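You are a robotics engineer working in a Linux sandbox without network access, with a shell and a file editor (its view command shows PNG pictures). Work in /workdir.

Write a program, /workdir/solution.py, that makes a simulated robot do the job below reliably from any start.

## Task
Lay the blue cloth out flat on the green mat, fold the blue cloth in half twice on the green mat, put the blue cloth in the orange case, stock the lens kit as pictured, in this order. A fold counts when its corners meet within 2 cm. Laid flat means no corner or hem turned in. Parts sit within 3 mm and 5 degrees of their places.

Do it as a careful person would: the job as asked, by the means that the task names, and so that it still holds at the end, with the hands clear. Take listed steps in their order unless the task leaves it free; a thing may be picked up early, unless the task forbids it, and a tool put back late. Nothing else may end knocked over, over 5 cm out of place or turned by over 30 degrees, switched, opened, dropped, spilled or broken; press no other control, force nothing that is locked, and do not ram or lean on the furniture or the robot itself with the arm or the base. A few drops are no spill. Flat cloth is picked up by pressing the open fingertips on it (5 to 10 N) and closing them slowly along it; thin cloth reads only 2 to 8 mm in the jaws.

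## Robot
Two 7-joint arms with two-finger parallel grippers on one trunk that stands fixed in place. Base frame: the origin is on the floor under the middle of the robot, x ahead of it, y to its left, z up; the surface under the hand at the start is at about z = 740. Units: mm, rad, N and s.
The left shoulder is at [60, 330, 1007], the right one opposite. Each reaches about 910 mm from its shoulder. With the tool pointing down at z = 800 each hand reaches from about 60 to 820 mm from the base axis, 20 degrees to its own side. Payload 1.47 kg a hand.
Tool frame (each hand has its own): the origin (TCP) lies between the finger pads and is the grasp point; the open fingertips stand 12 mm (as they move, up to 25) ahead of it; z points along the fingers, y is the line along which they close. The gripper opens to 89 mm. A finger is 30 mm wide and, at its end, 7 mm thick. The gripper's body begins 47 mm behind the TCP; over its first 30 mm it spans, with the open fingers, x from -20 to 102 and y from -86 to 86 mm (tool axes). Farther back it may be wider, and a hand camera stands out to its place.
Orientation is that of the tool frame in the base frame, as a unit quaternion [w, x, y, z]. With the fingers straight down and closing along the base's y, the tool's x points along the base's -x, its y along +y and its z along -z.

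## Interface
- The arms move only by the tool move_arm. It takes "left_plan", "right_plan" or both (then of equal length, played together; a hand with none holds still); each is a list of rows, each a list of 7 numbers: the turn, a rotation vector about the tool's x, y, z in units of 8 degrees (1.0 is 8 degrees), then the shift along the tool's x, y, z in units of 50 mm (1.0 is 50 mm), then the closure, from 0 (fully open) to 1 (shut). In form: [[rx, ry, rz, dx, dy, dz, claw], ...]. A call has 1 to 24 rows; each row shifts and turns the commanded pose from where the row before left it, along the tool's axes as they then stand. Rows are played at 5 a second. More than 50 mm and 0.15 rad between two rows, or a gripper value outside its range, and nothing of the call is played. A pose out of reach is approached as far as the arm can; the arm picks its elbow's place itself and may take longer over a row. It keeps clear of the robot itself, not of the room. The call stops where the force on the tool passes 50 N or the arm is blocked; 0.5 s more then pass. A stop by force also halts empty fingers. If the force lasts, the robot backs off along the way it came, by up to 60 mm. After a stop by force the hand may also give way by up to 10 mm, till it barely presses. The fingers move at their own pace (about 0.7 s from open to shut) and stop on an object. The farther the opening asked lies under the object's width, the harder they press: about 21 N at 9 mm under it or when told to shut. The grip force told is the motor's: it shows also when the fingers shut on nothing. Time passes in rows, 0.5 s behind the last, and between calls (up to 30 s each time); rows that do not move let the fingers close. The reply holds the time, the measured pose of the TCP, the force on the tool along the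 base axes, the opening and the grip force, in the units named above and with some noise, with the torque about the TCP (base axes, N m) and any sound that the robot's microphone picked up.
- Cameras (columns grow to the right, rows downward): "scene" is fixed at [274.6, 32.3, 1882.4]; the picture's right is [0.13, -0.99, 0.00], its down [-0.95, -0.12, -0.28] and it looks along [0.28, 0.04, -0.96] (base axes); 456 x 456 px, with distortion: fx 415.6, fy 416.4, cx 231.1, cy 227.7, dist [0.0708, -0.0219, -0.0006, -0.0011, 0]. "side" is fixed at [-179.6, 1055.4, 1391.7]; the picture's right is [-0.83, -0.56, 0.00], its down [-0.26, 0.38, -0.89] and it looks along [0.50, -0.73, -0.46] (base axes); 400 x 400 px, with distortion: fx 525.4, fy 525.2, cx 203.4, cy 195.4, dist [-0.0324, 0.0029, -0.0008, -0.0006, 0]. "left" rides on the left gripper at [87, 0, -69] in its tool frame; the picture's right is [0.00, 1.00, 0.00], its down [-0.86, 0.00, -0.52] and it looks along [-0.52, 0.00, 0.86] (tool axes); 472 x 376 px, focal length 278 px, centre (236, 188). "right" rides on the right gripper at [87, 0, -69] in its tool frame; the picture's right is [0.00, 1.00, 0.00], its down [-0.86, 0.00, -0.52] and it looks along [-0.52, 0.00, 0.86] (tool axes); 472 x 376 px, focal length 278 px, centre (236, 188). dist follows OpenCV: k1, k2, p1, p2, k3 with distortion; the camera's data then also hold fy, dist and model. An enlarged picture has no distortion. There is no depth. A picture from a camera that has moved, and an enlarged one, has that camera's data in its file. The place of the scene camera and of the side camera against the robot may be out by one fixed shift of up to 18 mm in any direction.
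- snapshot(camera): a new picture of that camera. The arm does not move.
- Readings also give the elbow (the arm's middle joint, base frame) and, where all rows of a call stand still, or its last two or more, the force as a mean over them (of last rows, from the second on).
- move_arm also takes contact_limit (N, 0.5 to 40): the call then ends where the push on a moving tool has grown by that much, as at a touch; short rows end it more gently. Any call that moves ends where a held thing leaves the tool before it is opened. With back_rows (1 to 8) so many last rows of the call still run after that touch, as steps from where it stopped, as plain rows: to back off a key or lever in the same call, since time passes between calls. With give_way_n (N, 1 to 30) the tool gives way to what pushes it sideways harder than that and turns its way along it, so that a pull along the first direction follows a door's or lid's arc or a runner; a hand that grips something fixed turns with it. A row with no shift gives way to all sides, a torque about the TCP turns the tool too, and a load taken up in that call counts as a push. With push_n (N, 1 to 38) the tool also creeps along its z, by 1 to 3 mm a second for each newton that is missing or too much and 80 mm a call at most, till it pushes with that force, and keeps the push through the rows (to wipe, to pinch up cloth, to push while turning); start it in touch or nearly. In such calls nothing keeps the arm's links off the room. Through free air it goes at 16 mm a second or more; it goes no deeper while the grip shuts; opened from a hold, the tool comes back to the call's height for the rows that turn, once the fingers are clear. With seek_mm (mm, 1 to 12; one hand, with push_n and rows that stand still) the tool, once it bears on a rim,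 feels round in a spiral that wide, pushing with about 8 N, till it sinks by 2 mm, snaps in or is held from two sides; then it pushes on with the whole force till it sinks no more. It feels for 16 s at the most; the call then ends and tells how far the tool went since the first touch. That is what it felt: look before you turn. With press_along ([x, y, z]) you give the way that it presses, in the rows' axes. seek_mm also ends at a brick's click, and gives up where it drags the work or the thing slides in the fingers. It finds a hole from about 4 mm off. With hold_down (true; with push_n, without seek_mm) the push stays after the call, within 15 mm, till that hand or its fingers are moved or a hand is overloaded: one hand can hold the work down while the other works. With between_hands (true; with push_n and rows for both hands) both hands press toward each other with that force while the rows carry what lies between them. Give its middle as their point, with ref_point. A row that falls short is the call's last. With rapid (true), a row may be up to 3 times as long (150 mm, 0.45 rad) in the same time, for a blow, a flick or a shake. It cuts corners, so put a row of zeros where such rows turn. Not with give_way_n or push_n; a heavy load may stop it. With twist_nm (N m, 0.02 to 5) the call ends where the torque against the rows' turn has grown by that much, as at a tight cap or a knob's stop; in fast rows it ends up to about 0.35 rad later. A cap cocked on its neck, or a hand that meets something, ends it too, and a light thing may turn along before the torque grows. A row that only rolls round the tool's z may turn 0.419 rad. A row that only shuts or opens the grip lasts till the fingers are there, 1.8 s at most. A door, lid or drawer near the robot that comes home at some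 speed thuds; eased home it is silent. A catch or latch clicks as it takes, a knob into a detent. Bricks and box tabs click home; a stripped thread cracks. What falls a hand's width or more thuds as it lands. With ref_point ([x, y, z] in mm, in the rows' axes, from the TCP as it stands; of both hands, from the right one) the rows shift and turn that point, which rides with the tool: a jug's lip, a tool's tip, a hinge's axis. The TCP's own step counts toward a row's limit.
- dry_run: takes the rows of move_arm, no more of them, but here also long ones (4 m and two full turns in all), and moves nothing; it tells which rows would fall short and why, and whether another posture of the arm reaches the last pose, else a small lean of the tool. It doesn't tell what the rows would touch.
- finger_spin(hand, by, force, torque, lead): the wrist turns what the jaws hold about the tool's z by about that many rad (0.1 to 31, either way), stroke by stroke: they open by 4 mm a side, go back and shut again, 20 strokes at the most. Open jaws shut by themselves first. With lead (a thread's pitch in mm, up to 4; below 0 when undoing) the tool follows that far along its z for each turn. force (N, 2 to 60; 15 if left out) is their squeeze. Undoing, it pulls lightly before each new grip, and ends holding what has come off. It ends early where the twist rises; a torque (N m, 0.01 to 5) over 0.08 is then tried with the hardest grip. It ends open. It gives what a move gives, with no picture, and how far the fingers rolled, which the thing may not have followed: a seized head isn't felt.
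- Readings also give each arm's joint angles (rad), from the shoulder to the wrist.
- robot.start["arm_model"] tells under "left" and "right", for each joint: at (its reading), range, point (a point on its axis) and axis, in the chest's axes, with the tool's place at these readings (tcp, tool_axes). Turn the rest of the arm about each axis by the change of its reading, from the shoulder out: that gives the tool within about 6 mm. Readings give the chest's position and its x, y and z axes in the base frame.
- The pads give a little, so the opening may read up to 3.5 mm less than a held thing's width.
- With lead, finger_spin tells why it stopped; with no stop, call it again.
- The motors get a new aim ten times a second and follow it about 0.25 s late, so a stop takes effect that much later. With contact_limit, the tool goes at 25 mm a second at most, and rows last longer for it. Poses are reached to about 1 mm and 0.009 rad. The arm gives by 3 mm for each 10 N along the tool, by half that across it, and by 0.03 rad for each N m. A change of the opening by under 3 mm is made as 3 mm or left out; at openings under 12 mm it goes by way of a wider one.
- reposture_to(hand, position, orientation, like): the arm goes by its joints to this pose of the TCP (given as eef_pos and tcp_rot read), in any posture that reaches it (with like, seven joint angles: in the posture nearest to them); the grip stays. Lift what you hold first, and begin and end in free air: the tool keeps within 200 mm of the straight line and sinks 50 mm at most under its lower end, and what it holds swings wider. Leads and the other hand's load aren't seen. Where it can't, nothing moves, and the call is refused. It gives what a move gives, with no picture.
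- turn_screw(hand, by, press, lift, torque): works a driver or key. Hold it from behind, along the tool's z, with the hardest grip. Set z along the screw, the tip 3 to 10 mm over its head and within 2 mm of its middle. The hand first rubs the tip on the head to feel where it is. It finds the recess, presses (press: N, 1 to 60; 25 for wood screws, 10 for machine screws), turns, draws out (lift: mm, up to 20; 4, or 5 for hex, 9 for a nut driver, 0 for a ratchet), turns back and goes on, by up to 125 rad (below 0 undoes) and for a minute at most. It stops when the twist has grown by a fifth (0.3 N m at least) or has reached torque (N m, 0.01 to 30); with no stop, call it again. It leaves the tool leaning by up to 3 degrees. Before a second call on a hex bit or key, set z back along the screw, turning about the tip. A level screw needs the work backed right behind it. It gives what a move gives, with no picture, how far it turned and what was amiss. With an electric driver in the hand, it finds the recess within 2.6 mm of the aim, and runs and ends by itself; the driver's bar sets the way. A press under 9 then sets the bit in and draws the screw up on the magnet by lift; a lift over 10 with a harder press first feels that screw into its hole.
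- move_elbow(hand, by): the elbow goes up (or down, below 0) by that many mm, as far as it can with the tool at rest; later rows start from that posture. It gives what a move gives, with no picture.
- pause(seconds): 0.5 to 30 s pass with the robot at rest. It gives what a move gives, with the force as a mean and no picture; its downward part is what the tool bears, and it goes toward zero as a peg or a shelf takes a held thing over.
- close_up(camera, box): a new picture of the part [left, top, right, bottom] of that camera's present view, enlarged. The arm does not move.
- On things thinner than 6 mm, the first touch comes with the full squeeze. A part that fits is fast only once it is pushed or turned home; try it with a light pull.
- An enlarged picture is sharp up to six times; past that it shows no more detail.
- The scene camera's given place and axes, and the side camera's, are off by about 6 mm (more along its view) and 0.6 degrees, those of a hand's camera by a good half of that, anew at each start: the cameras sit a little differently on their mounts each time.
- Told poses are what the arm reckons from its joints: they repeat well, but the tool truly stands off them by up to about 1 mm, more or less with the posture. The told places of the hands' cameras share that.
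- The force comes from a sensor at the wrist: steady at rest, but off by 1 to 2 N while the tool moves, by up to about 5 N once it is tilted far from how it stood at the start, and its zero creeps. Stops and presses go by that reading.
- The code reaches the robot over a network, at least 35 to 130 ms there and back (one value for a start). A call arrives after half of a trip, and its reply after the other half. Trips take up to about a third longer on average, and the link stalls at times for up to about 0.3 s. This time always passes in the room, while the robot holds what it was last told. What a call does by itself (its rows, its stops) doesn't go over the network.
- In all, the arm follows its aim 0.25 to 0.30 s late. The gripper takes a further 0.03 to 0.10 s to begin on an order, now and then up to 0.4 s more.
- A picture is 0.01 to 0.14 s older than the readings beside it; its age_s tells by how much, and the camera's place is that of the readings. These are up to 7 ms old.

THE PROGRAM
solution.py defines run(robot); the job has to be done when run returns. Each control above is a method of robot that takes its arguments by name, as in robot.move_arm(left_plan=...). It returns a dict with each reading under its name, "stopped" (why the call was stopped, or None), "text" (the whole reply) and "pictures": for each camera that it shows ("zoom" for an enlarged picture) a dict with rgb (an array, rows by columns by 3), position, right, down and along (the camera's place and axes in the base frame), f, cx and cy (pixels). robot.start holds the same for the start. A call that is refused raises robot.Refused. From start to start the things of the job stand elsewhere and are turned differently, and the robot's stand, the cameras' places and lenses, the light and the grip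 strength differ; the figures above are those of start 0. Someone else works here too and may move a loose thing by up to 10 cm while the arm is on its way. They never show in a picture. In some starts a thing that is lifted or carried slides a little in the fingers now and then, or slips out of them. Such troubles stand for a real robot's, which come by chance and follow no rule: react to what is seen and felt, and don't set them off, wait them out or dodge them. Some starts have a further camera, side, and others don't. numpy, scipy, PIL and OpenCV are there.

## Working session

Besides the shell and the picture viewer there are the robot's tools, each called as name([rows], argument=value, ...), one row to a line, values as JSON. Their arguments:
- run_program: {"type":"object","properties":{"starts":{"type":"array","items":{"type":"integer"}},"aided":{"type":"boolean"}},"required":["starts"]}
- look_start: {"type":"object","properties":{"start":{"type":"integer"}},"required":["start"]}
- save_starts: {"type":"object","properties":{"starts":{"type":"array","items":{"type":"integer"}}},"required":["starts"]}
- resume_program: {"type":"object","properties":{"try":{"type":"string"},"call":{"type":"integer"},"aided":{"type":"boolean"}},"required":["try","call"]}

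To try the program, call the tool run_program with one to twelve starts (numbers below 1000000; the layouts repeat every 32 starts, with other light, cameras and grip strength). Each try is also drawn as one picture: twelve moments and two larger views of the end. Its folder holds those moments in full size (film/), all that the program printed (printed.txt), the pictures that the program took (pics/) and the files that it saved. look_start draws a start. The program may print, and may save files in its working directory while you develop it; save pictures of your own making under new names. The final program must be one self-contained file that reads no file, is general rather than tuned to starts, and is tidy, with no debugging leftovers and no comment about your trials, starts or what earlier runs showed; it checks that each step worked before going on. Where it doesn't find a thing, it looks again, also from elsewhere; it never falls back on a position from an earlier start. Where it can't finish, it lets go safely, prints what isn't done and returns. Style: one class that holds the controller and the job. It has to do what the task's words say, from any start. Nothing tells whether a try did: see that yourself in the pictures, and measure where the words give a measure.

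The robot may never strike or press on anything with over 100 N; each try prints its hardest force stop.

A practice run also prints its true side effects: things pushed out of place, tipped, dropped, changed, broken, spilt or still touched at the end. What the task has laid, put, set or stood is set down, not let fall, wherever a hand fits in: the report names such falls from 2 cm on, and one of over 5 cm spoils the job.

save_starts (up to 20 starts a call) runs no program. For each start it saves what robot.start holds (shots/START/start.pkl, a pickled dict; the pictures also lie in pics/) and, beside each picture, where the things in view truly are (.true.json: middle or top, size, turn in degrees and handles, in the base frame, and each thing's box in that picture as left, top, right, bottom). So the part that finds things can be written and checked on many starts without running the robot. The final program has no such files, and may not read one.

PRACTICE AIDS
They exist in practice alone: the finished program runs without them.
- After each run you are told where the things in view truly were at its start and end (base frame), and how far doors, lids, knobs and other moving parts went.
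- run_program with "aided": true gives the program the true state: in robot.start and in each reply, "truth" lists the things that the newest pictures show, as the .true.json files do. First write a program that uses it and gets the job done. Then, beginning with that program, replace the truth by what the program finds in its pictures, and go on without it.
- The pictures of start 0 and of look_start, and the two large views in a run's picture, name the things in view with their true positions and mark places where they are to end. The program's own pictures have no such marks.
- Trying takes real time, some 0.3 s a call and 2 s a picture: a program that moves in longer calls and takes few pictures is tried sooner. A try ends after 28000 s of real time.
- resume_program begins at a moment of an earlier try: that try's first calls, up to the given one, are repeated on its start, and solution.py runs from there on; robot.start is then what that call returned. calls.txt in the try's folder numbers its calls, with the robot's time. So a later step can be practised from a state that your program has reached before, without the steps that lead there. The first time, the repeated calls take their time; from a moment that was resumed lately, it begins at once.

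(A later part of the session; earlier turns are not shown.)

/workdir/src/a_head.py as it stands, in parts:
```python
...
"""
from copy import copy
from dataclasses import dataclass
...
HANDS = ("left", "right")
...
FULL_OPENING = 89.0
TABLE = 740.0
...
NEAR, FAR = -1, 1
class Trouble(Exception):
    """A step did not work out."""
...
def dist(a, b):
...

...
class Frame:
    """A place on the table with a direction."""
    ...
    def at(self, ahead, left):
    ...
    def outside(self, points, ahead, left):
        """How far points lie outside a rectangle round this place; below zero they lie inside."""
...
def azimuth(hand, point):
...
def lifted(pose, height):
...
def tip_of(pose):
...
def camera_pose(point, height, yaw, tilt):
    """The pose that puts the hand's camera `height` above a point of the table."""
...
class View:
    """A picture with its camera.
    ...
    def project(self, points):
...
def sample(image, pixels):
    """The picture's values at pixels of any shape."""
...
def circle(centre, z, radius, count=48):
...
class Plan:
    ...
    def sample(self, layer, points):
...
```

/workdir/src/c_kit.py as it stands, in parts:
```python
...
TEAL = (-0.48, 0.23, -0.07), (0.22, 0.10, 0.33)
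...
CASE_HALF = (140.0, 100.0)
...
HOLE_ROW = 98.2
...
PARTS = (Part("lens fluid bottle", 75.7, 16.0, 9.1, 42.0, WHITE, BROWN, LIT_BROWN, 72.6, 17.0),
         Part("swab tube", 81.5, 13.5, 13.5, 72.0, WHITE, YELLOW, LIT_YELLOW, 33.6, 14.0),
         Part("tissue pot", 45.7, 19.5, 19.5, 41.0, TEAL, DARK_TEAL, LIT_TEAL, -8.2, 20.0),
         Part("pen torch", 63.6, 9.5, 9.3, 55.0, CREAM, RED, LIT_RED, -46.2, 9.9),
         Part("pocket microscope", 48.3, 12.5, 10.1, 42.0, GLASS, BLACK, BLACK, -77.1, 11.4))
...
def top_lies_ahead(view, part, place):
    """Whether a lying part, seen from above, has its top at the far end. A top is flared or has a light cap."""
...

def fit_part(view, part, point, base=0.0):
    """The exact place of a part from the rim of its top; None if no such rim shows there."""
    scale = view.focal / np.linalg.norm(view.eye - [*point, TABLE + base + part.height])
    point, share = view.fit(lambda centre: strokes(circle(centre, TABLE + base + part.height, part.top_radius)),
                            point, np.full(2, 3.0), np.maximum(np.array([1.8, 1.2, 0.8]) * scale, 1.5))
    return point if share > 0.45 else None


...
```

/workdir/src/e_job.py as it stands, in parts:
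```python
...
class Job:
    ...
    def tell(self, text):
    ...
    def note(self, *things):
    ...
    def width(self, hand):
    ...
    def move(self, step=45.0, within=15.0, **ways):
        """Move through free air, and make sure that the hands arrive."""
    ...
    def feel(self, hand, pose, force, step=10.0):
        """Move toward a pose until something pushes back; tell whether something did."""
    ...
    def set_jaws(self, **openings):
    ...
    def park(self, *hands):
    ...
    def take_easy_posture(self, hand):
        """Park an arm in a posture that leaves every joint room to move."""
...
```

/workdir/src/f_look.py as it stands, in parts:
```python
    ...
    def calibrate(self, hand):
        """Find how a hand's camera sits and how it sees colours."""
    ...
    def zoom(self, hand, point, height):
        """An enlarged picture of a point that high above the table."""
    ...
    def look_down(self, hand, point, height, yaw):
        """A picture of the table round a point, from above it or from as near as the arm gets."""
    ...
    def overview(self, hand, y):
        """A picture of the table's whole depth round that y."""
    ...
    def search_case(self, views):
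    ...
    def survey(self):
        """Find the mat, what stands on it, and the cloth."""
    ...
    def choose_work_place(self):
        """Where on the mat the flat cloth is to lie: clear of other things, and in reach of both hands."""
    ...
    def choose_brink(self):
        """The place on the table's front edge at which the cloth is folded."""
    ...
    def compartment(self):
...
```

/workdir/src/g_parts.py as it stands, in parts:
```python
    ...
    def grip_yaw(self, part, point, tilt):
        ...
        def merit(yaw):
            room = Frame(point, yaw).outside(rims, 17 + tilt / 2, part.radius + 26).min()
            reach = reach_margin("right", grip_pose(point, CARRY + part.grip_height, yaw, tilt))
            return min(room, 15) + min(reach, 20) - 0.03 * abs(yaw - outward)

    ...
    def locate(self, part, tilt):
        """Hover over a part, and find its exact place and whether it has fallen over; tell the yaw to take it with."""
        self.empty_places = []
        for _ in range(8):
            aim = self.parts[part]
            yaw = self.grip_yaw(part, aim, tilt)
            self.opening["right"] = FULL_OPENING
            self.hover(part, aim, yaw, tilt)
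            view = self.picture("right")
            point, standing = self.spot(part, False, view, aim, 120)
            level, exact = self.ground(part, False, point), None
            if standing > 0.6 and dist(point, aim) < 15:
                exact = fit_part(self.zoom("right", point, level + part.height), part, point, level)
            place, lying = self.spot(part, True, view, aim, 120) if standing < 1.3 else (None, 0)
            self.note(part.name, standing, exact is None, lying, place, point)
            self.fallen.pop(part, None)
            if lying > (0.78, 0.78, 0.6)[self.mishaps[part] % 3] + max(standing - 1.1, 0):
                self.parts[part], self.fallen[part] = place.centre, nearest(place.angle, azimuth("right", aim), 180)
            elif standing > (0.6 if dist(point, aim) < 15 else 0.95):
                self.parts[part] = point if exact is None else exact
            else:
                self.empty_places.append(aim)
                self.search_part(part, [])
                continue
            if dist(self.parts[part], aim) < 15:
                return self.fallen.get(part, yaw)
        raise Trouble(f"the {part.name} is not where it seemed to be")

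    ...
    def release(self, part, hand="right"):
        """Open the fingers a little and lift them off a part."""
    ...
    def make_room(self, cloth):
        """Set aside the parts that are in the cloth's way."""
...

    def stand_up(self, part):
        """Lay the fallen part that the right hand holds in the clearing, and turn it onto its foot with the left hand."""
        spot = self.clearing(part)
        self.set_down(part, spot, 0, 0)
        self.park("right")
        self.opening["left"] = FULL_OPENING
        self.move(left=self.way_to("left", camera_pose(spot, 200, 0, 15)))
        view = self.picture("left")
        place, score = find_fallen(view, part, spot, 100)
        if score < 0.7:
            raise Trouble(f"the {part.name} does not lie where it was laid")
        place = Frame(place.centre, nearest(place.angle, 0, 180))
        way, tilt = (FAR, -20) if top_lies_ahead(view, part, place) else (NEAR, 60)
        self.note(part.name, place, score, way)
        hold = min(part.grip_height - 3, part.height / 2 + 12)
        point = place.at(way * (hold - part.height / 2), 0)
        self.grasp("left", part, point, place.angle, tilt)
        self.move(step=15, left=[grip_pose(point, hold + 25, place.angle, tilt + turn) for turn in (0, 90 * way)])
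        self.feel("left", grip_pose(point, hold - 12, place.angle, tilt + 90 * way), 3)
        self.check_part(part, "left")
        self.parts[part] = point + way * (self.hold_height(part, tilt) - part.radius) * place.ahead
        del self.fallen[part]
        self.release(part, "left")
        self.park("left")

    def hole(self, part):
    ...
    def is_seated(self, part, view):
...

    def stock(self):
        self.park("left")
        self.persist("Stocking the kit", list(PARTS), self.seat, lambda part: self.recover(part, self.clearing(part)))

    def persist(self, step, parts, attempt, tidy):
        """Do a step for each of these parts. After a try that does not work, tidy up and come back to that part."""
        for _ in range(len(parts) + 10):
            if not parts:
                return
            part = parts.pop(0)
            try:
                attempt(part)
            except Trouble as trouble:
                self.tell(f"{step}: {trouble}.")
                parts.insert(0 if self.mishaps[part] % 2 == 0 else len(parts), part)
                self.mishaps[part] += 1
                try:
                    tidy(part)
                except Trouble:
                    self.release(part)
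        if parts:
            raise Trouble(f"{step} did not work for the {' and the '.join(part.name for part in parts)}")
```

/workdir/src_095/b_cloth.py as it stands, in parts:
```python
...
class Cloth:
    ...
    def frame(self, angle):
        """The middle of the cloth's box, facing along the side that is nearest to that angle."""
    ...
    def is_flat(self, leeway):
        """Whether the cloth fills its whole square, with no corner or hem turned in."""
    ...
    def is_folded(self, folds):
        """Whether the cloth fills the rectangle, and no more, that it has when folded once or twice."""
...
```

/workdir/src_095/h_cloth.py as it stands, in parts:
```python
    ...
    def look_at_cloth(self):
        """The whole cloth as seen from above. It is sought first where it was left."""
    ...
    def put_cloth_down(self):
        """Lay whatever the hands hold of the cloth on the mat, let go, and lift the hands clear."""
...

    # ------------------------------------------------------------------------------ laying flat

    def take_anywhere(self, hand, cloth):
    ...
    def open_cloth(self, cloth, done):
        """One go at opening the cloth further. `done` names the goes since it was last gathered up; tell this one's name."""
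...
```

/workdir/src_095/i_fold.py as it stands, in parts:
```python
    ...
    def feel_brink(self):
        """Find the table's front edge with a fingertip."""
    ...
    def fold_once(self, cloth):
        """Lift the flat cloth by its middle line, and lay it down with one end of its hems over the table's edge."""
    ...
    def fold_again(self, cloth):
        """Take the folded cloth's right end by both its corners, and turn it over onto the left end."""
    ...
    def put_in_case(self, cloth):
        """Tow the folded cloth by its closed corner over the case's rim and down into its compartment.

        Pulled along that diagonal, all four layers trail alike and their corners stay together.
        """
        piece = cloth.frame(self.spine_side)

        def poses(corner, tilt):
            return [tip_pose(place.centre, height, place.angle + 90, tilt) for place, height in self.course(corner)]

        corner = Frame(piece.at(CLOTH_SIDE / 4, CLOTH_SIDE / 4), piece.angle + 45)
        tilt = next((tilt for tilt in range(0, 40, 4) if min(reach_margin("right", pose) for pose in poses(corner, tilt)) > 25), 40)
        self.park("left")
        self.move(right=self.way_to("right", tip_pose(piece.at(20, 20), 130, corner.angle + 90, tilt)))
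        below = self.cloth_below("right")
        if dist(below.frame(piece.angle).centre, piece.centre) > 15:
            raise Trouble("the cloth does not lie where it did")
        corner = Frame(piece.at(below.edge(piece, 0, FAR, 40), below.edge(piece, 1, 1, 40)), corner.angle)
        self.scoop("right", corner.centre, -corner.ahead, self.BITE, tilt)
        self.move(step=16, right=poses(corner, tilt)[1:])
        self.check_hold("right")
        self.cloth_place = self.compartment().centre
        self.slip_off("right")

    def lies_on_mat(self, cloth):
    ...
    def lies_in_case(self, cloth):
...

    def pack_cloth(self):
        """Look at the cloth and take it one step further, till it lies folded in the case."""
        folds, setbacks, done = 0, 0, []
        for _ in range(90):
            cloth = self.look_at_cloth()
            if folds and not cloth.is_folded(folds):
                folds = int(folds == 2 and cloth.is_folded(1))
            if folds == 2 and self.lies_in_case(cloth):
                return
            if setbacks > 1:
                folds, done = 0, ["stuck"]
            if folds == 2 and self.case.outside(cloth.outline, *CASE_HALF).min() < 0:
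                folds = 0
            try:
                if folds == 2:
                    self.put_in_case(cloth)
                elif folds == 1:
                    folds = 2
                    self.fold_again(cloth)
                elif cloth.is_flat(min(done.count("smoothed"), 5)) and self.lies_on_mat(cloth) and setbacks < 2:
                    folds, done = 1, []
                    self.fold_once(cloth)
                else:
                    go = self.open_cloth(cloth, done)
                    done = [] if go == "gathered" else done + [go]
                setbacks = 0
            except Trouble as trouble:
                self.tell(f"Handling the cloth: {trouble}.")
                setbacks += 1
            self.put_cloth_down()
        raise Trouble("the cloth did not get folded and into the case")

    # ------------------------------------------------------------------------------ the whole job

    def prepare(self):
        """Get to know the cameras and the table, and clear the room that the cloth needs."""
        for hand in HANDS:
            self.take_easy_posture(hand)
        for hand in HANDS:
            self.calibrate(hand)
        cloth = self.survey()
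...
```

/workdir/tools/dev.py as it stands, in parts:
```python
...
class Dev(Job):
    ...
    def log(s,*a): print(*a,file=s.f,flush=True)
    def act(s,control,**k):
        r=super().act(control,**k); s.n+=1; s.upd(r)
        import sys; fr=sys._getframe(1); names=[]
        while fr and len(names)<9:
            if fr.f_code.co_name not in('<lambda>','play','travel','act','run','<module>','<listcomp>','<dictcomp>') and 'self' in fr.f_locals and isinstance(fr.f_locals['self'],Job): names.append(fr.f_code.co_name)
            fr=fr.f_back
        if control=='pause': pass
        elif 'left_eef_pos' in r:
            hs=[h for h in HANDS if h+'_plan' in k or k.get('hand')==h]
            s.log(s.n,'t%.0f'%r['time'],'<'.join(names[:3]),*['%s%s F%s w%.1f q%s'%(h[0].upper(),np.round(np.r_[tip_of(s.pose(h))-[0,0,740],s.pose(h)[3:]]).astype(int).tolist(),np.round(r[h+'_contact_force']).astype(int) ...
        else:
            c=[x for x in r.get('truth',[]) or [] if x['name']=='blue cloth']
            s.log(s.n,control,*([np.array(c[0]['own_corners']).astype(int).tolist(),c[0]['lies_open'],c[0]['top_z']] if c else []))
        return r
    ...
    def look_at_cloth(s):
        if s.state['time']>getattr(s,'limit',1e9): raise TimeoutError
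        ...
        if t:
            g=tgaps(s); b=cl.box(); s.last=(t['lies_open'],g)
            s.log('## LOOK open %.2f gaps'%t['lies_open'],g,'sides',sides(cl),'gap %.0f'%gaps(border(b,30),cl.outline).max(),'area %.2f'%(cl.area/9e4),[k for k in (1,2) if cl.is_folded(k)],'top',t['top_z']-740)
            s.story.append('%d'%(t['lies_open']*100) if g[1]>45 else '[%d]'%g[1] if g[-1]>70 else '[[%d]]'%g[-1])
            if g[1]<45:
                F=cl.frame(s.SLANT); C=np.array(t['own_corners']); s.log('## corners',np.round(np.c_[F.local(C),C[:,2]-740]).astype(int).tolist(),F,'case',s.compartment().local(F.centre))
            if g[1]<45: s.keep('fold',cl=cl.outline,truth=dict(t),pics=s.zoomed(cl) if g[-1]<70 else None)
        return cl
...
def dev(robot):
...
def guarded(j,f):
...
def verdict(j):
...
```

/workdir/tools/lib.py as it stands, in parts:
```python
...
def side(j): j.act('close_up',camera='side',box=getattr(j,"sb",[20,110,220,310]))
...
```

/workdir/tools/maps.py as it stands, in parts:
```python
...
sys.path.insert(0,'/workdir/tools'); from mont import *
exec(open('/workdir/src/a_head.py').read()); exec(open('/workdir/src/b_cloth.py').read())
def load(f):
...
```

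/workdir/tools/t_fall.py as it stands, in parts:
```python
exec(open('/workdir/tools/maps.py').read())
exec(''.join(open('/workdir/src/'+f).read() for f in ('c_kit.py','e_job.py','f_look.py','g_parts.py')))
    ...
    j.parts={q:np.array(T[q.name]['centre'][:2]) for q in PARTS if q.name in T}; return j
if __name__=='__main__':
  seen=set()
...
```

View /workdir/view/a.png

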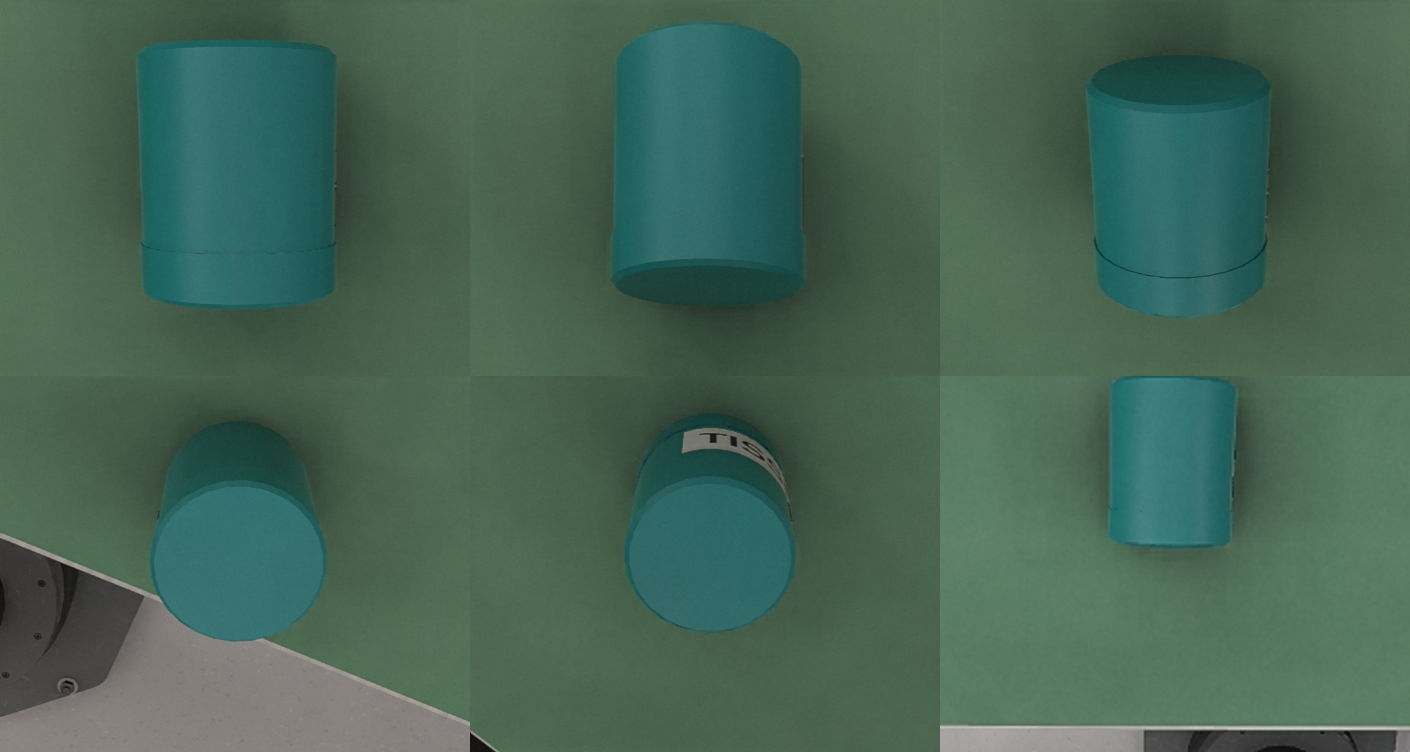

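```bash
cd /workdir; python3 - <<'EOF'
p='src/c_kit.py'; s=open(p).read()
s=s.replace('''def fit_part(''','''def seam_strength(view, part, place, way):
    """How clearly a dark line runs round a lying part near that end: the underside of its lid."""
    along, around = np.meshgrid(way * np.arange(part.height / 2 - 17, part.height / 2 - 4, 0.15), np.radians(np.arange(-45, 46, 3)))
    flank = np.dstack([place.at(along, part.radius * np.sin(around)), TABLE + part.radius * (1 + np.cos(around))])
    red, green, _ = np.moveaxis(np.log(sample(view.rgb.astype(np.float32), view.project(flank)) + 4), -1, 0)
    lines = cv2.morphologyEx(green, cv2.MORPH_BLACKHAT, np.ones((1, 11)))
    unlabelled = cv2.dilate(red - green, np.ones((3, 15))) < np.log(view.green[0] / view.green[1])
    return np.percentile((lines * unlabelled).max(1), 65)


def fit_part(''')
open(p,'w').write(s)
p='src/g_parts.py'; s=open(p).read()
s=s.replace("return min(room, 15) + min(reach, 20) - 0.03 * abs(yaw - outward)","return min(room, 15) + min(reach, 20) - 0.03 * abs(yaw - outward - (0, 70, -70)[self.mishaps[part] % 3])")
s=s.replace("if standing > 0.6 and dist(point, aim) < 15:","if standing > 0.6 and dist(point, aim) < 45:")
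s=s.replace("if standing < 1.3 else (None, 0)","if standing < (1.38 if exact is None else 1.22) else (None, 0)")
s=s.replace("if lying > (0.78, 0.78, 0.6)[self.mishaps[part] % 3] + max(standing - 1.1, 0):","if lying > (0.78, 0.78, 0.6)[self.mishaps[part] % 3] + 0.12 * (exact is not None or standing > 1.25):")
s=s.replace('''        way, tilt = (FAR, -20) if top_lies_ahead(view, part, place) else (NEAR, 60)
''','''        ahead = self.lid_lies_ahead(part, place) if part.top == TEAL else top_lies_ahead(view, part, place)
        way, tilt = (FAR, -20) if ahead else (NEAR, 60)
''')
s=s.replace('''    def stand_up(self''','''    def lid_lies_ahead(self, part, place):
        """Whether a lying part of one colour has its lid at the far end. The lid's seam shows only from the foot's side."""
        seams = []
        for way, tilt in ((FAR, 35), (NEAR, 0)):
            self.move(left=camera_pose(place.at(-70 * way, 0), 200, place.angle, tilt))
            seams.append(seam_strength(self.zoom("left", place.centre, part.radius), part, place, way))
        self.note(part.name, seams)
        return seams[0] > seams[1]

    def stand_up(self''')
open(p,'w').write(s)
EOF
python3 - <<'EOF'
import sys; sys.argv=['x']; __name__='m'
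exec(open('/workdir/tools/t_fall.py').read())
D={n:p for n,w,p in pickle.load(open(f'/workdir/runs/098_start28/data.pkl','rb'))}
for n in (110,114,118):
    p=D[n]; v=View(p,*p['cam']); c=np.array(p['truth']['tissue pot']['centre'][:2])
    print(n,[[round(float(seam_strength(v,PARTS[2],Frame(c+d,45+a),w)),2) for w in (1,-1)] for d,a in (((0,0),0),((2,2),8),((-2,-2),-8),((3,-2),0))])
EOF
```

```text
110 [[0.03, 0.07], [0.03, 0.08], [0.03, 0.09], [0.03, 0.08]]
114 [[0.03, 0.03], [0.03, 0.03], [0.03, 0.08], [0.03, 0.03]]
118 [[0.03, 0.35], [0.03, 0.35], [0.03, 0.34], [0.03, 0.35]]
```

```bash
cd /workdir; for f in runs/08[5-9]_*/log.txt runs/09[0-5]_*/log.txt; do grep -A1 '## LOOK' $f | grep -B1 '## corners' | grep -v '^--' | paste - - | awk -v f=$(echo $f | cut -c6-17) '{print f, $0}'; done | sed 's/## LOOK open //; s/## corners//; s/Frame(centre=array//; s/np.float64//g; s/, /,/g; s/angle=(\(-\?[0-9]*\)[.0-9]*)/\1/' | grep -v 'gaps \[[0-9]*,[0-9]*,[12][0-9][0-9]' | cut -c1-220 | tail -40
```

```text
085_start13/ 0.25 gaps [9,10,18,53,60,61] sides [150.0,151.0] gap 8 area 0.24 [2] top 31.0	 [[-75,69,1],[-76,59,1],[-66,75,3],[-15,62,3]] ([423.3,137.8]),angle=-17.10333646635057) case [-323.3 -174.7]
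085_start13/ 0.26 gaps [6,11,15,21,31,36] sides [149.0,152.0] gap 9 area 0.24 [2] top 22.0	 [[-72,72,5],[-76,67,5],[-61,69,8],[-41,77,7]] ([ 564.8,-198.9]),angle=-2.436624807650169) case [ 0.8 -6.2]
085_start2/l 0.26 gaps [9,10,11,14,16,18] sides [160.0,149.0] gap 13 area 0.25 [2] top 20.0	 [[-67,69,1],[-67,58,0],[-73,74,6],[-81,66,2]] ([517. ,147.7]),angle=-17.123802963120987) case [-264.1 -201. ]
085_start2/l 0.26 gaps [4,10,17,20,20,21] sides [150.0,157.0] gap 13 area 0.25 [2] top 25.0	 [[-65,70,6],[-71,62,5],[-70,72,23],[-72,69,25]] ([ 693.1,-137.4]),angle=3.7097821292398976) case [10.4 -8.6]
086_start3/l 0.27 gaps [1,4,5,5,5,7] sides [148.0,147.0] gap 5 area 0.24 [2] top 12.0	 [[-73,76,3],[-73,69,6],[-74,71,1],[-73,70,2]] ([463.4,182.9]),angle=-16.277421765229633) case [-444.   -60.3]
087_start3/l 0.27 gaps [1,4,5,5,5,7] sides [148.0,148.0] gap 5 area 0.24 [2] top 12.0	 [[-72,76,3],[-72,69,6],[-74,71,1],[-73,71,2]] ([463.1,182.9]),angle=-16.222852982193317) case [-444.1  -60.6]
088_start3/l 0.27 gaps [1,4,5,5,5,7] sides [148.0,147.0] gap 5 area 0.24 [2] top 12.0	 [[-73,75,3],[-73,68,6],[-74,71,1],[-73,70,2]] ([463.3,183. ]),angle=-16.442895156932806) case [-444.2  -60.3]
089_start3/l 0.27 gaps [1,4,5,5,5,7] sides [148.0,148.0] gap 5 area 0.24 [2] top 12.0	 [[-72,76,3],[-72,69,6],[-74,71,1],[-73,71,2]] ([463.2,182.9]),angle=-16.280531057770318) case [-444.   -60.5]
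089_start3/l 0.25 gaps [2,4,5,10,12,12] sides [148.0,149.0] gap 11 area 0.24 [2] top 23.0	 [[-72,76,8],[-71,64,10],[-76,74,5],[-74,73,6]] ([ 624.9,-241.2]),angle=13.670408445370072) case [ 6.6 -6.2]
093_start17/ 0.27 gaps [6,9,10,13,13,14] sides [161.0,149.0] gap 12 area 0.25 [2] top 18.0	 [[-62,76,7],[-73,70,1],[-59,73,2],[-65,65,1]] ([466.7,142.9]),angle=-15.470085190594943) case [-385.7 -109.9]
093_start17/ 0.24 gaps [6,7,9,9,10,11] sides [146.0,150.0] gap 15 area 0.23 [2] top 35.0	 [[-55,67,33],[-61,66,32],[-54,68,26],[-57,58,27]] ([ 634.9,-243.9]),angle=26.342911225716932) case [ 25.5 -16.2]
093_start17/ 0.26 gaps [30,44,65,69,74,76] sides [196.0,159.0] gap 50 area 0.25 [] top 50.0	 [[28,-28,1],[18,-57,1],[-41,-41,26],[8,12,1]] ([510.,181.]),angle=-30.16817030167358) case [-415.1  -60.4]
093_start20/ 0.26 gaps [3,5,7,8,11,13] sides [150.0,148.0] gap 7 area 0.24 [2] top 20.0	 [[-68,71,1],[-65,75,1],[-73,65,1],[-74,68,1]] ([469.9,189.2]),angle=-17.855106256286376) case [-223.2 -188.7]
093_start20/ 0.25 gaps [3,5,9,10,14,16] sides [152.0,146.0] gap 17 area 0.23 [2] top 28.0	 [[-68,70,6],[-64,73,5],[-78,65,5],[-77,68,5]] ([614.2,-78.6]),angle=-10.096797154924488) case [8.7 8.2]
093_start21/ 0.26 gaps [4,5,6,7,8,8] sides [152.0,148.0] gap 11 area 0.24 [2] top 21.0	 [[-76,61,10],[-72,67,10],[-74,61,5],[-71,59,8]] ([521. ,302.8]),angle=-22.330780070349505) case [-379.8  -51.5]
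093_start21/ 0.25 gaps [5,7,8,9,11,13] sides [144.0,151.0] gap 12 area 0.23 [2] top 28.0	 [[-69,69,12],[-62,67,13],[-75,63,10],[-71,60,13]] ([653.6,-69.8]),angle=20.244797462243483) case [12.9 -3.8]
093_start22/ 0.27 gaps [9,9,10,12,13,16] sides [162.0,154.0] gap 17 area 0.25 [2] top 27.0	 [[-65,73,1],[-71,66,5],[-60,65,1],[-70,57,1]] ([420.4,154.8]),angle=-15.278268780137921) case [-450.  -139.6]
093_start22/ 0.27 gaps [12,13,14,14,15,23] sides [155.0,150.0] gap 10 area 0.25 [2] top 30.0	 [[-67,77,5],[-78,69,8],[-66,61,5],[-77,55,7]] ([ 591.6,-283. ]),angle=9.171499949637749) case [ 0.3 -4.6]
095_start41/ 0.27 gaps [7,7,10,10,12,16] sides [158.0,145.0] gap 8 area 0.25 [2] top 20.0	 [[-70,71,9],[-67,66,1],[-63,73,1],[-76,67,10]] ([512.5,141.9]),angle=-20.478302221030035) case [-304.7 -145.6]
095_start41/ 0.26 gaps [2,5,13,13,15,16] sides [149.0,153.0] gap 12 area 0.24 [2] top 24.0	 [[-72,65,18],[-70,68,5],[-67,72,5],[-72,63,18]] ([ 681.4,-155.6]),angle=12.681867076021533) case [ 10.5 -12.4]
```

```bash
cd /workdir; cat > tools/t_corners.py <<'EOF'
exec(open('/workdir/tools/maps.py').read())
def kept(pats):
    for pat in pats:
        for f in sorted(glob.glob(f'/workdir/runs/{pat}/kept.pkl')):
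            for name,n,k in pickle.load(open(f,'rb')):
                C=np.array(k['truth']['own_corners']); g=max(np.linalg.norm(a-b) for a in C for b in C)
                if g<70: yield f.split('/')[-2],n,k,C,g
if __name__=='__main__':
    which=int(sys.argv[1]); ims=[]
    for r,n,k,C,g in kept(sys.argv[2:]):
        if not k['pics'] or len(k['pics'])<=which: continue
        p=k['pics'][which]; v=View(p,*p['cam']); im=np.clip(p['rgb']*(170/np.percentile(p['rgb'][...,2],80)),0,255).astype(np.uint8).copy()
        for c in v.project(C): cv2.circle(im,tuple(np.round(c).astype(int).tolist()),3,(255,255,0),1)
        cv2.putText(im,'%s %d g%d'%(r[-7:],n,g),(5,20),0,.7,(255,255,255),2); ims.append(cv2.resize(im,(376,300),interpolation=cv2.INTER_AREA))
    ims=ims[:16]; ims+=[ims[0]*0]*(-len(ims)%4); cv2.imwrite('/workdir/view/a.png',np.vstack([np.hstack(ims[i:i+4]) for i in range(0,len(ims),4)])[...,::-1])
EOF
python3 tools/t_corners.py 1 '093*' '095*'
```

```text
(no output)
```

View /workdir/view/a.png

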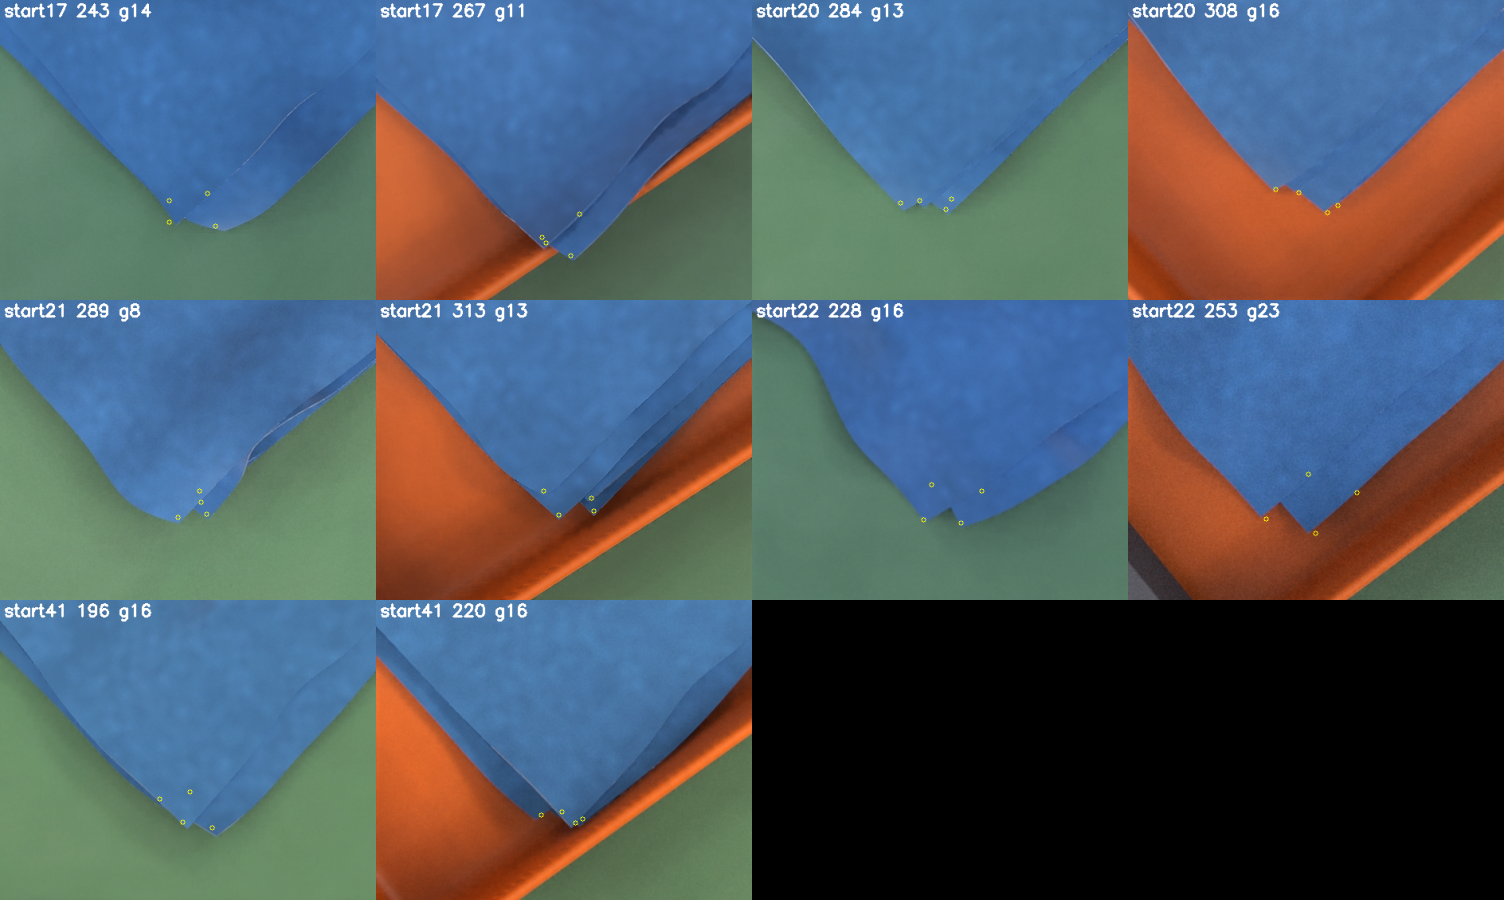

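```bash
cd /workdir; python3 - <<'EOF'
p='src/i_fold.py'; s=open(p).read()
a=s.index('    def pack_cloth(self)')
s=s[:a]+'''    def pack_cloth(self):
        """Look at the cloth and take it one step further, till it lies folded in the case."""
        folds, setbacks, done = 0, 0, []
        for _ in range(120):
            try:
                cloth = self.look_at_cloth()
                if folds and not cloth.is_folded(folds):
                    folds = int(folds == 2 and cloth.is_folded(1))
                if folds == 2 and self.lies_in_case(cloth):
                    return
                if setbacks > 1:
                    folds, done = 0, ["stuck"]
                if folds == 2 and self.case.outside(cloth.outline, *CASE_HALF).min() < 0:
                    folds = 0
                if folds == 2:
                    self.put_in_case(cloth)
                elif folds == 1:
                    folds = 2
                    self.fold_again(cloth)
                elif cloth.is_flat(min(done.count("smoothed"), 5)) and self.lies_on_mat(cloth) and setbacks < 2:
                    folds, done = 1, []
                    self.fold_once(cloth)
                else:
                    go = self.open_cloth(cloth, done)
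                    done = [] if go == "gathered" else done + [go]
                setbacks = 0
            except Trouble as trouble:
                self.tell(f"Handling the cloth: {trouble}.")
                setbacks += 1
                if setbacks > 8:
                    raise
            self.free_hands()
        raise Trouble("the cloth did not get folded and into the case")

    # ------------------------------------------------------------------------------ the whole job

    def prepare(self):
        """Get to know the cameras and the table, and clear the room that the cloth needs."""
        for hand in HANDS:
            self.take_easy_posture(hand)
        for hand in HANDS:
            self.calibrate(hand)
        cloth = self.survey()
        self.cloth_place, self.work, self.brink = cloth.centre, self.choose_work_place(), self.choose_brink()
        self.make_room(cloth)
        self.feel_brink()

    def inspect(self):
        """Look into the case once more, and seat again what does not sit in its hole."""
        for _ in range(2):
            view = self.look_down("right", self.case.at(HOLE_ROW, 0), 330, azimuth("right", self.case.centre))
            loose = [part for part in PARTS if not self.is_seated(part, view)]
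            if not loose:
                break
            self.stock(loose)
        self.cloth_place = self.compartment().centre
        cloth = self.look_at_cloth()
        if not (cloth.is_folded(2) and self.lies_in_case(cloth)):
            raise Trouble("the cloth no longer lies folded in the case")

    def run(self):
        steps = [("clearing room for the cloth", self.prepare), ("laying out, folding and packing the cloth", self.pack_cloth),
                 ("stocking the lens kit", self.stock), ("the last check", self.inspect)]
        try:
            while steps:
                steps[0][1]()
                del steps[0]
            print("The cloth lies folded in the case, and the lens kit is stocked.")
        except Trouble as trouble:
            print(f"Stopped because {trouble}. Not done: {'; '.join(name for name, _ in steps)}.")
        self.withdraw()

    def withdraw(self):
        """Lower whatever a hand still holds till it rests, let go, and take the hands clear."""
        for hand in HANDS:
            with suppress(Trouble):
                pose = self.pose(hand)
                if self.opening[hand] == 0 and self.width(hand) > 0.7:
                    self.feel(hand, lifted(pose, TABLE - tip_of(pose)[2]), 3)
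                    self.set_jaws(**{hand: min(self.width(hand) + 25, FULL_OPENING)})
        for hand in HANDS:
            with suppress(Trouble):
                self.park(hand)
'''
s=s.replace('''        piece = cloth.frame(self.spine_side)

        def poses''','''        piece = cloth.frame(self.spine_side)
        self.park("left")
        self.search_case([self.overview("right", self.case.centre[1])])

        def poses''').replace('''> 25), 40)
        self.park("left")
''','''> 25), 40)
''')
open(p,'w').write(s)
p='src/h_cloth.py'; s=open(p).read()
s=s.replace('''    # ------------------------------------------------------------------------------ laying flat
''','''    def free_hands(self):
        """Put the cloth down. Where the arms cannot do that as they stand, open the hands and park them afresh."""
        try:
            self.put_cloth_down()
        except Trouble as trouble:
            self.tell(f"Putting the cloth down: {trouble}.")
            self.withdraw()

    # ------------------------------------------------------------------------------ laying flat
''')
s=s.replace("Where the arms cannot do that as they stand, open the hands and park them afresh.","Where the arms cannot lay it out, they just lower it.")
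open(p,'w').write(s)
p='src/g_parts.py'; s=open(p).read()
s=s.replace('''    def stock(self):
        self.park("left")
        self.persist("Stocking the kit", list(PARTS),''','''    def stock(self, parts=PARTS):
        self.park("left")
        self.persist("Stocking the kit", list(parts),''')
s=s.replace('''                try:
                    tidy(part)
                except Trouble:
                    self.release(part)
''','''                try:
                    tidy(part)
                except Trouble:
                    self.withdraw()
''')
open(p,'w').write(s)
p='src/a_head.py'; s=open(p).read()
s=s.replace("from copy import","from contextlib import suppress\nfrom copy import")
open(p,'w').write(s)
EOF
cat > tools/exp_full.py <<'EOF'
def run(robot):
    j=dev(robot); j.zooms=0; j.limit=1000
    def f(): j.run(); verdict(j)
    guarded(j,f)
EOF
tools/mk.sh tools/exp_full.py
```

```text
(no output)
```

run_program(starts=[43,44,45,46,47,50], aided=true)

```text
start 43: the program ran to its end; ended at 700 s after 343 calls; force stops 0; side effects: none; picture: runs/099_start43/film.png
truly, at the start (base frame, mm): blue cloth middle [685.0, 277.0, 762.0], its own corners [[654.0, 384.0, 745.0], [633.0, 294.0, 740.0], [643.0, 172.0, 741.0], [775.0, 247.0, 741.0]], 23% lying open; green mat top [725.0, 105.0, 740.0], turned 90.0 degrees; orange case top [714.0, -154.0, 744.0], turned 83.0 degrees; lens kit case middle [710.0, -193.0, 754.0], turned -97.0 degrees; lens fluid bottle middle [534.0, -318.0, 778.0], turned 31.0 degrees; swab tube middle [557.0, -11.0, 781.0], turned 142.0 degrees; tissue pot middle [480.0, 35.0, 763.0], turned 155.0 degrees; pen torch middle [458.0, -221.0, 772.0], turned 36.0 degrees; pocket microscope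 middle [467.0, -59.0, 764.0], turned -133.0 degrees
truly, at the end (base frame, mm): blue cloth middle [690.0, -165.0, 749.0], its own corners [[616.0, -117.0, 777.0], [612.0, -119.0, 775.0], [622.0, -110.0, 771.0], [621.0, -122.0, 768.0]], 25% lying open; green mat top [725.0, 105.0, 740.0], turned 90.0 degrees; orange case top [714.0, -154.0, 744.0], turned 83.0 degrees; lens kit case middle [710.0, -193.0, 754.0], turned -97.0 degrees; lens fluid bottle middle [771.0, -298.0, 782.0], turned 23.0 degrees; swab tube middle [731.0, -294.0, 785.0], turned 102.0 degrees; tissue pot middle [690.0, -288.0, 767.0], turned 107.0 degrees; pen torch middle [652.0, -285.0, 776.0], turned 14.0 degrees; pocket microscope middle [621.0, -280.0, 768.0], turned -172.0 degrees
Stopped because the cloth no longer lies folded in the case. Not done: the last check.
e e m m m 23 D d2 l307/3 A s305/3/2 a35 P0 A s251/2/2 a35 48 D d5 l362/2 A s356/2/2 a36 P0 A s216/2/2 a57 62 W 63 T 87 g 99 F ! [12] G c29 e [[14]] C [[14]] s s s s s [[14]] ok5/5 gap14 t699 1371s

start 44: the program ran to its end; ended at 1004 s after 401 calls; force stops 0; side effects: none; picture: runs/099_start44/film.png
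truly, at the start (base frame, mm): blue cloth middle [658.0, 107.0, 760.0], its own corners [[645.0, 207.0, 746.0], [617.0, 133.0, 741.0], [615.0, 0.0, 741.0], [745.0, 120.0, 740.0]], 24% lying open; green mat top [675.0, -45.0, 740.0], turned 90.0 degrees; orange case top [633.0, -300.0, 744.0], turned 94.0 degrees; lens kit case middle [636.0, -338.0, 754.0], turned -86.0 degrees; lens fluid bottle middle [482.0, -402.0, 778.0], turned 111.0 degrees; swab tube middle [460.0, -481.0, 781.0], turned 115.0 degrees; tissue pot middle [419.0, -396.0, 763.0], turned 99.0 degrees; pen torch middle [501.0, -93.0, 772.0], turned -63.0 degrees; pocket microscope middle [426.0, -164.0, 764.0], turned -112.0 degrees
truly, at the end (base frame, mm): blue cloth middle [618.0, -314.0, 748.0], its own corners [[539.0, -258.0, 750.0], [535.0, -264.0, 748.0], [554.0, -272.0, 773.0], [534.0, -269.0, 761.0]], 26% lying open; green mat top [675.0, -45.0, 740.0], turned 90.0 degrees; orange case top [633.0, -300.0, 744.0], turned 94.0 degrees; lens kit case middle [636.0, -338.0, 754.0], turned -86.0 degrees; lens fluid bottle middle [482.0, -402.0, 778.0], turned 111.0 degrees; swab tube middle [460.0, -481.0, 781.0], turned 115.0 degrees; tissue pot middle [419.0, -396.0, 763.0], turned 99.0 degrees; pen torch middle [420.0, -310.0, 772.0], turned -88.0 degrees; pocket microscope middle [400.0, -250.0, 764.0], turned -124.0 degrees; leaflet middle [891.0, -244.0, 873.0], turned -91.0 degrees
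e e m m 24 D d2 l365/2 A s355/2/2 a41 P0 A s240/2/2 a31 36 D d1 l205/2 31 D d3 l302/2 A s296/2/3 a33 42 D d0 l319/2 A s311/2/2 a36 P0 A s211/3/2 a29 e 33 D d2 l174/3 24 D d3 l200/2 28 D d2 l292/5 A s323/5/2 a27 32 D d4 l252/2 A s296/2/11 a29 35 D d0 l335/2 A s338/2/2 a42 P0 A s238/2/2 a83 e 90 u27 u24 93 x 99 F [22] G c36 e [[30]] C TimeoutError() 2498s

start 45: the program ran to its end; ended at 584 s after 301 calls; force stops 0; side effects: none; picture: runs/099_start45/film.png
truly, at the start (base frame, mm): blue cloth middle [644.0, 225.0, 760.0], its own corners [[590.0, 294.0, 743.0], [607.0, 205.0, 741.0], [652.0, 99.0, 741.0], [695.0, 235.0, 741.0]], 23% lying open; green mat top [625.0, 5.0, 740.0], turned 90.0 degrees; orange case top [574.0, -202.0, 744.0], turned 85.0 degrees; lens kit case middle [570.0, -241.0, 754.0], turned -95.0 degrees; lens fluid bottle middle [505.0, 29.0, 778.0], turned 86.0 degrees; swab tube middle [501.0, -441.0, 781.0], turned -128.0 degrees; tissue pot middle [509.0, -41.0, 763.0], turned -55.0 degrees; pen torch middle [385.0, -429.0, 772.0], turned -101.0 degrees; pocket microscope middle [388.0, -383.0, 764.0], turned 73.0 degrees
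truly, at the end (base frame, mm): blue cloth middle [576.0, -187.0, 748.0], its own corners [[524.0, -100.0, 763.0], [518.0, -100.0, 757.0], [542.0, -124.0, 751.0], [518.0, -109.0, 748.0]], 27% lying open; green mat top [625.0, 5.0, 740.0], turned 90.0 degrees; orange case top [574.0, -202.0, 744.0], turned 85.0 degrees; lens kit case middle [570.0, -241.0, 754.0], turned -95.0 degrees; lens fluid bottle middle [635.0, -346.0, 782.0], turned 22.0 degrees; swab tube middle [596.0, -342.0, 785.0], turned -119.0 degrees; tissue pot middle [553.0, -338.0, 767.0], turned -122.0 degrees; pen torch middle [516.0, -335.0, 776.0], turned -28.0 degrees; pocket microscope middle [484.0, -331.0, 768.0], turned 77.0 degrees; burnt lens middle [685.0, 640.0, 755.0], turned 90.0 degrees
The cloth lies folded in the case, and the lens kit is stocked.
e e m m 23 D d2 l362/2 A s375/2/3 a43 P0 A s257/2/2 a51 57 W 61 T 83 g 97 x 100 F [20] G c23 e [[35]] C [[34]] s s s s s [[34]] ok5/5 gap34 t583 1035s

start 46: the program ran to its end; ended at 608 s after 306 calls; force stops 0; side effects: none; picture: runs/099_start46/film.png
truly, at the start (base frame, mm): blue cloth middle [627.0, -12.0, 762.0], its own corners [[585.0, 70.0, 742.0], [581.0, -25.0, 741.0], [645.0, -141.0, 741.0], [726.0, 48.0, 741.0]], 26% lying open; green mat top [675.0, -195.0, 740.0], turned 90.0 degrees; orange case top [654.0, -460.0, 744.0], turned 82.0 degrees; lens kit case middle [648.0, -498.0, 754.0], turned -98.0 degrees; lens fluid bottle middle [440.0, -330.0, 778.0], turned 69.0 degrees; swab tube middle [527.0, -308.0, 781.0], turned -157.0 degrees; tissue pot middle [485.0, -401.0, 763.0], turned -135.0 degrees; pen torch middle [471.0, -605.0, 772.0], turned -140.0 degrees; pocket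 microscope middle [428.0, -513.0, 764.0], turned 123.0 degrees
truly, at the end (base frame, mm): blue cloth middle [647.0, -458.0, 747.0], its own corners [[589.0, -381.0, 747.0], [586.0, -381.0, 746.0], [589.0, -377.0, 746.0], [583.0, -385.0, 745.0]], 26% lying open; green mat top [675.0, -195.0, 740.0], turned 90.0 degrees; orange case top [654.0, -460.0, 744.0], turned 82.0 degrees; lens kit case middle [648.0, -498.0, 754.0], turned -98.0 degrees; lens fluid bottle middle [706.0, -605.0, 782.0], turned 61.0 degrees; swab tube middle [668.0, -599.0, 785.0], turned -175.0 degrees; tissue pot middle [626.0, -594.0, 767.0], turned 160.0 degrees; pen torch middle [589.0, -588.0, 776.0], turned -114.0 degrees; pocket microscope middle [558.0, -584.0, 768.0], turned 138.0 degrees; copper nozzle middle [725.0, 610.0, 875.0], turned -90.0 degrees; lens barrel middle [725.0, 610.0, 827.0], turned -90.0 degrees
The cloth lies folded in the case, and the lens kit is stocked.
e e m ! m 26 D d2 l308/2 A s298/2/3 a42 P0 A s255/2/3 a59 69 W 73 T 81 g 99 F [11] G c23 [[15]] C [[10]] s s s s s [[10]] ok5/5 gap10 t607 1117s

start 47: the program ran to its end; ended at 1002 s after 417 calls; force stops 0; side effects: none; picture: runs/099_start47/film.png
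truly, at the start (base frame, mm): blue cloth middle [653.0, 268.0, 764.0], its own corners [[610.0, 354.0, 746.0], [611.0, 267.0, 740.0], [665.0, 166.0, 741.0], [713.0, 317.0, 741.0]], 22% lying open; green mat top [675.0, 105.0, 740.0], turned 90.0 degrees; orange case top [660.0, -157.0, 744.0], turned 95.0 degrees; lens kit case middle [663.0, -195.0, 754.0], turned -85.0 degrees; lens fluid bottle middle [464.0, -44.0, 778.0], turned 152.0 degrees; swab tube middle [590.0, 180.0, 781.0], turned -68.0 degrees; tissue pot middle [449.0, -120.0, 763.0], turned 147.0 degrees; pen torch middle [511.0, -17.0, 772.0], turned -177.0 degrees; pocket microscope middle [553.0, 131.0, 764.0], turned 158.0 degrees
truly, at the end (base frame, mm): blue cloth middle [596.0, 214.0, 741.0], its own corners [[743.0, 69.0, 741.0], [728.0, 351.0, 741.0], [446.0, 358.0, 747.0], [452.0, 71.0, 746.0]], 99% lying open; green mat top [675.0, 105.0, 740.0], turned 90.0 degrees; orange case top [660.0, -157.0, 744.0], turned 95.0 degrees; lens kit case middle [663.0, -195.0, 754.0], turned -85.0 degrees; lens fluid bottle middle [509.0, -328.0, 778.0], turned 116.0 degrees; swab tube middle [450.0, -289.0, 781.0], turned -106.0 degrees; tissue pot middle [400.0, -338.0, 763.0], turned 118.0 degrees; pen torch middle [409.0, -189.0, 772.0], turned 171.0 degrees; pocket microscope middle [480.0, -209.0, 764.0], turned 132.0 degrees; burnt lens middle [735.0, 740.0, 755.0], turned 90.0 degrees; lens coaster middle [735.0, 740.0, 743.0], turned -90.0 degrees
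e e m m m m m 22 D d2 l259/3 A s254/3/2 a21 27 D d2 l201/4 26 D d2 l329/2 ! 48 D d3 l288/2 A s289/2/2 a28 e 35 D d4 l309/2 A s330/2/2 a39 P0 A s235/5/2 a27 32 D d3 l202/3 30 D d2 l262/2 A s240/2/2 a63 66 W 70 T 70 W 74 A s256/2/3 67 W 69 T 91 g 97 u21 u8 98 u19 u7 99 u19 98 u18 99 u18 99 u18 99 u17 TimeoutError() 2041s

start 50: the program ran to its end; ended at 566 s after 278 calls; force stops 0; side effects: none; picture: runs/099_start50/film.png
truly, at the start (base frame, mm): blue cloth middle [661.0, 251.0, 758.0], its own corners [[642.0, 357.0, 741.0], [608.0, 265.0, 741.0], [600.0, 114.0, 741.0], [706.0, 221.0, 741.0]], 28% lying open; green mat top [675.0, 55.0, 740.0], turned 90.0 degrees; orange case top [654.0, -191.0, 744.0], turned 83.0 degrees; lens kit case middle [650.0, -229.0, 754.0], turned -97.0 degrees; lens fluid bottle middle [462.0, 41.0, 778.0], turned 131.0 degrees; swab tube middle [451.0, -264.0, 781.0], turned -85.0 degrees; tissue pot middle [476.0, -160.0, 763.0], turned 125.0 degrees; pen torch middle [399.0, -249.0, 772.0], turned -12.0 degrees; pocket microscope middle [488.0, -347.0, 764.0], turned 83.0 degrees
truly, at the end (base frame, mm): blue cloth middle [626.0, -204.0, 749.0], its own corners [[562.0, -148.0, 770.0], [561.0, -156.0, 766.0], [563.0, -157.0, 781.0], [559.0, -156.0, 780.0]], 25% lying open; green mat top [675.0, 55.0, 740.0], turned 90.0 degrees; orange case top [654.0, -191.0, 744.0], turned 83.0 degrees; lens kit case middle [650.0, -229.0, 754.0], turned -97.0 degrees; lens fluid bottle middle [710.0, -336.0, 782.0], turned 82.0 degrees; swab tube middle [673.0, -331.0, 785.0], turned -101.0 degrees; tissue pot middle [630.0, -326.0, 767.0], turned 97.0 degrees; pen torch middle [592.0, -322.0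, 776.0], turned -31.0 degrees; pocket microscope middle [562.0, -318.0, 768.0], turned 78.0 degrees
Stopped because the cloth no longer lies folded in the case. Not done: the last check.
e e m 28 D d3 l109/4 21 D d3 l244/2 A s251/2/2 a48 P0 A s240/2/2 a80 90 x 95 x 100 F [5] G c25 e [[12]] C [[15]] s s s s s [[15]] ok5/5 gap15 t565 1108s
```

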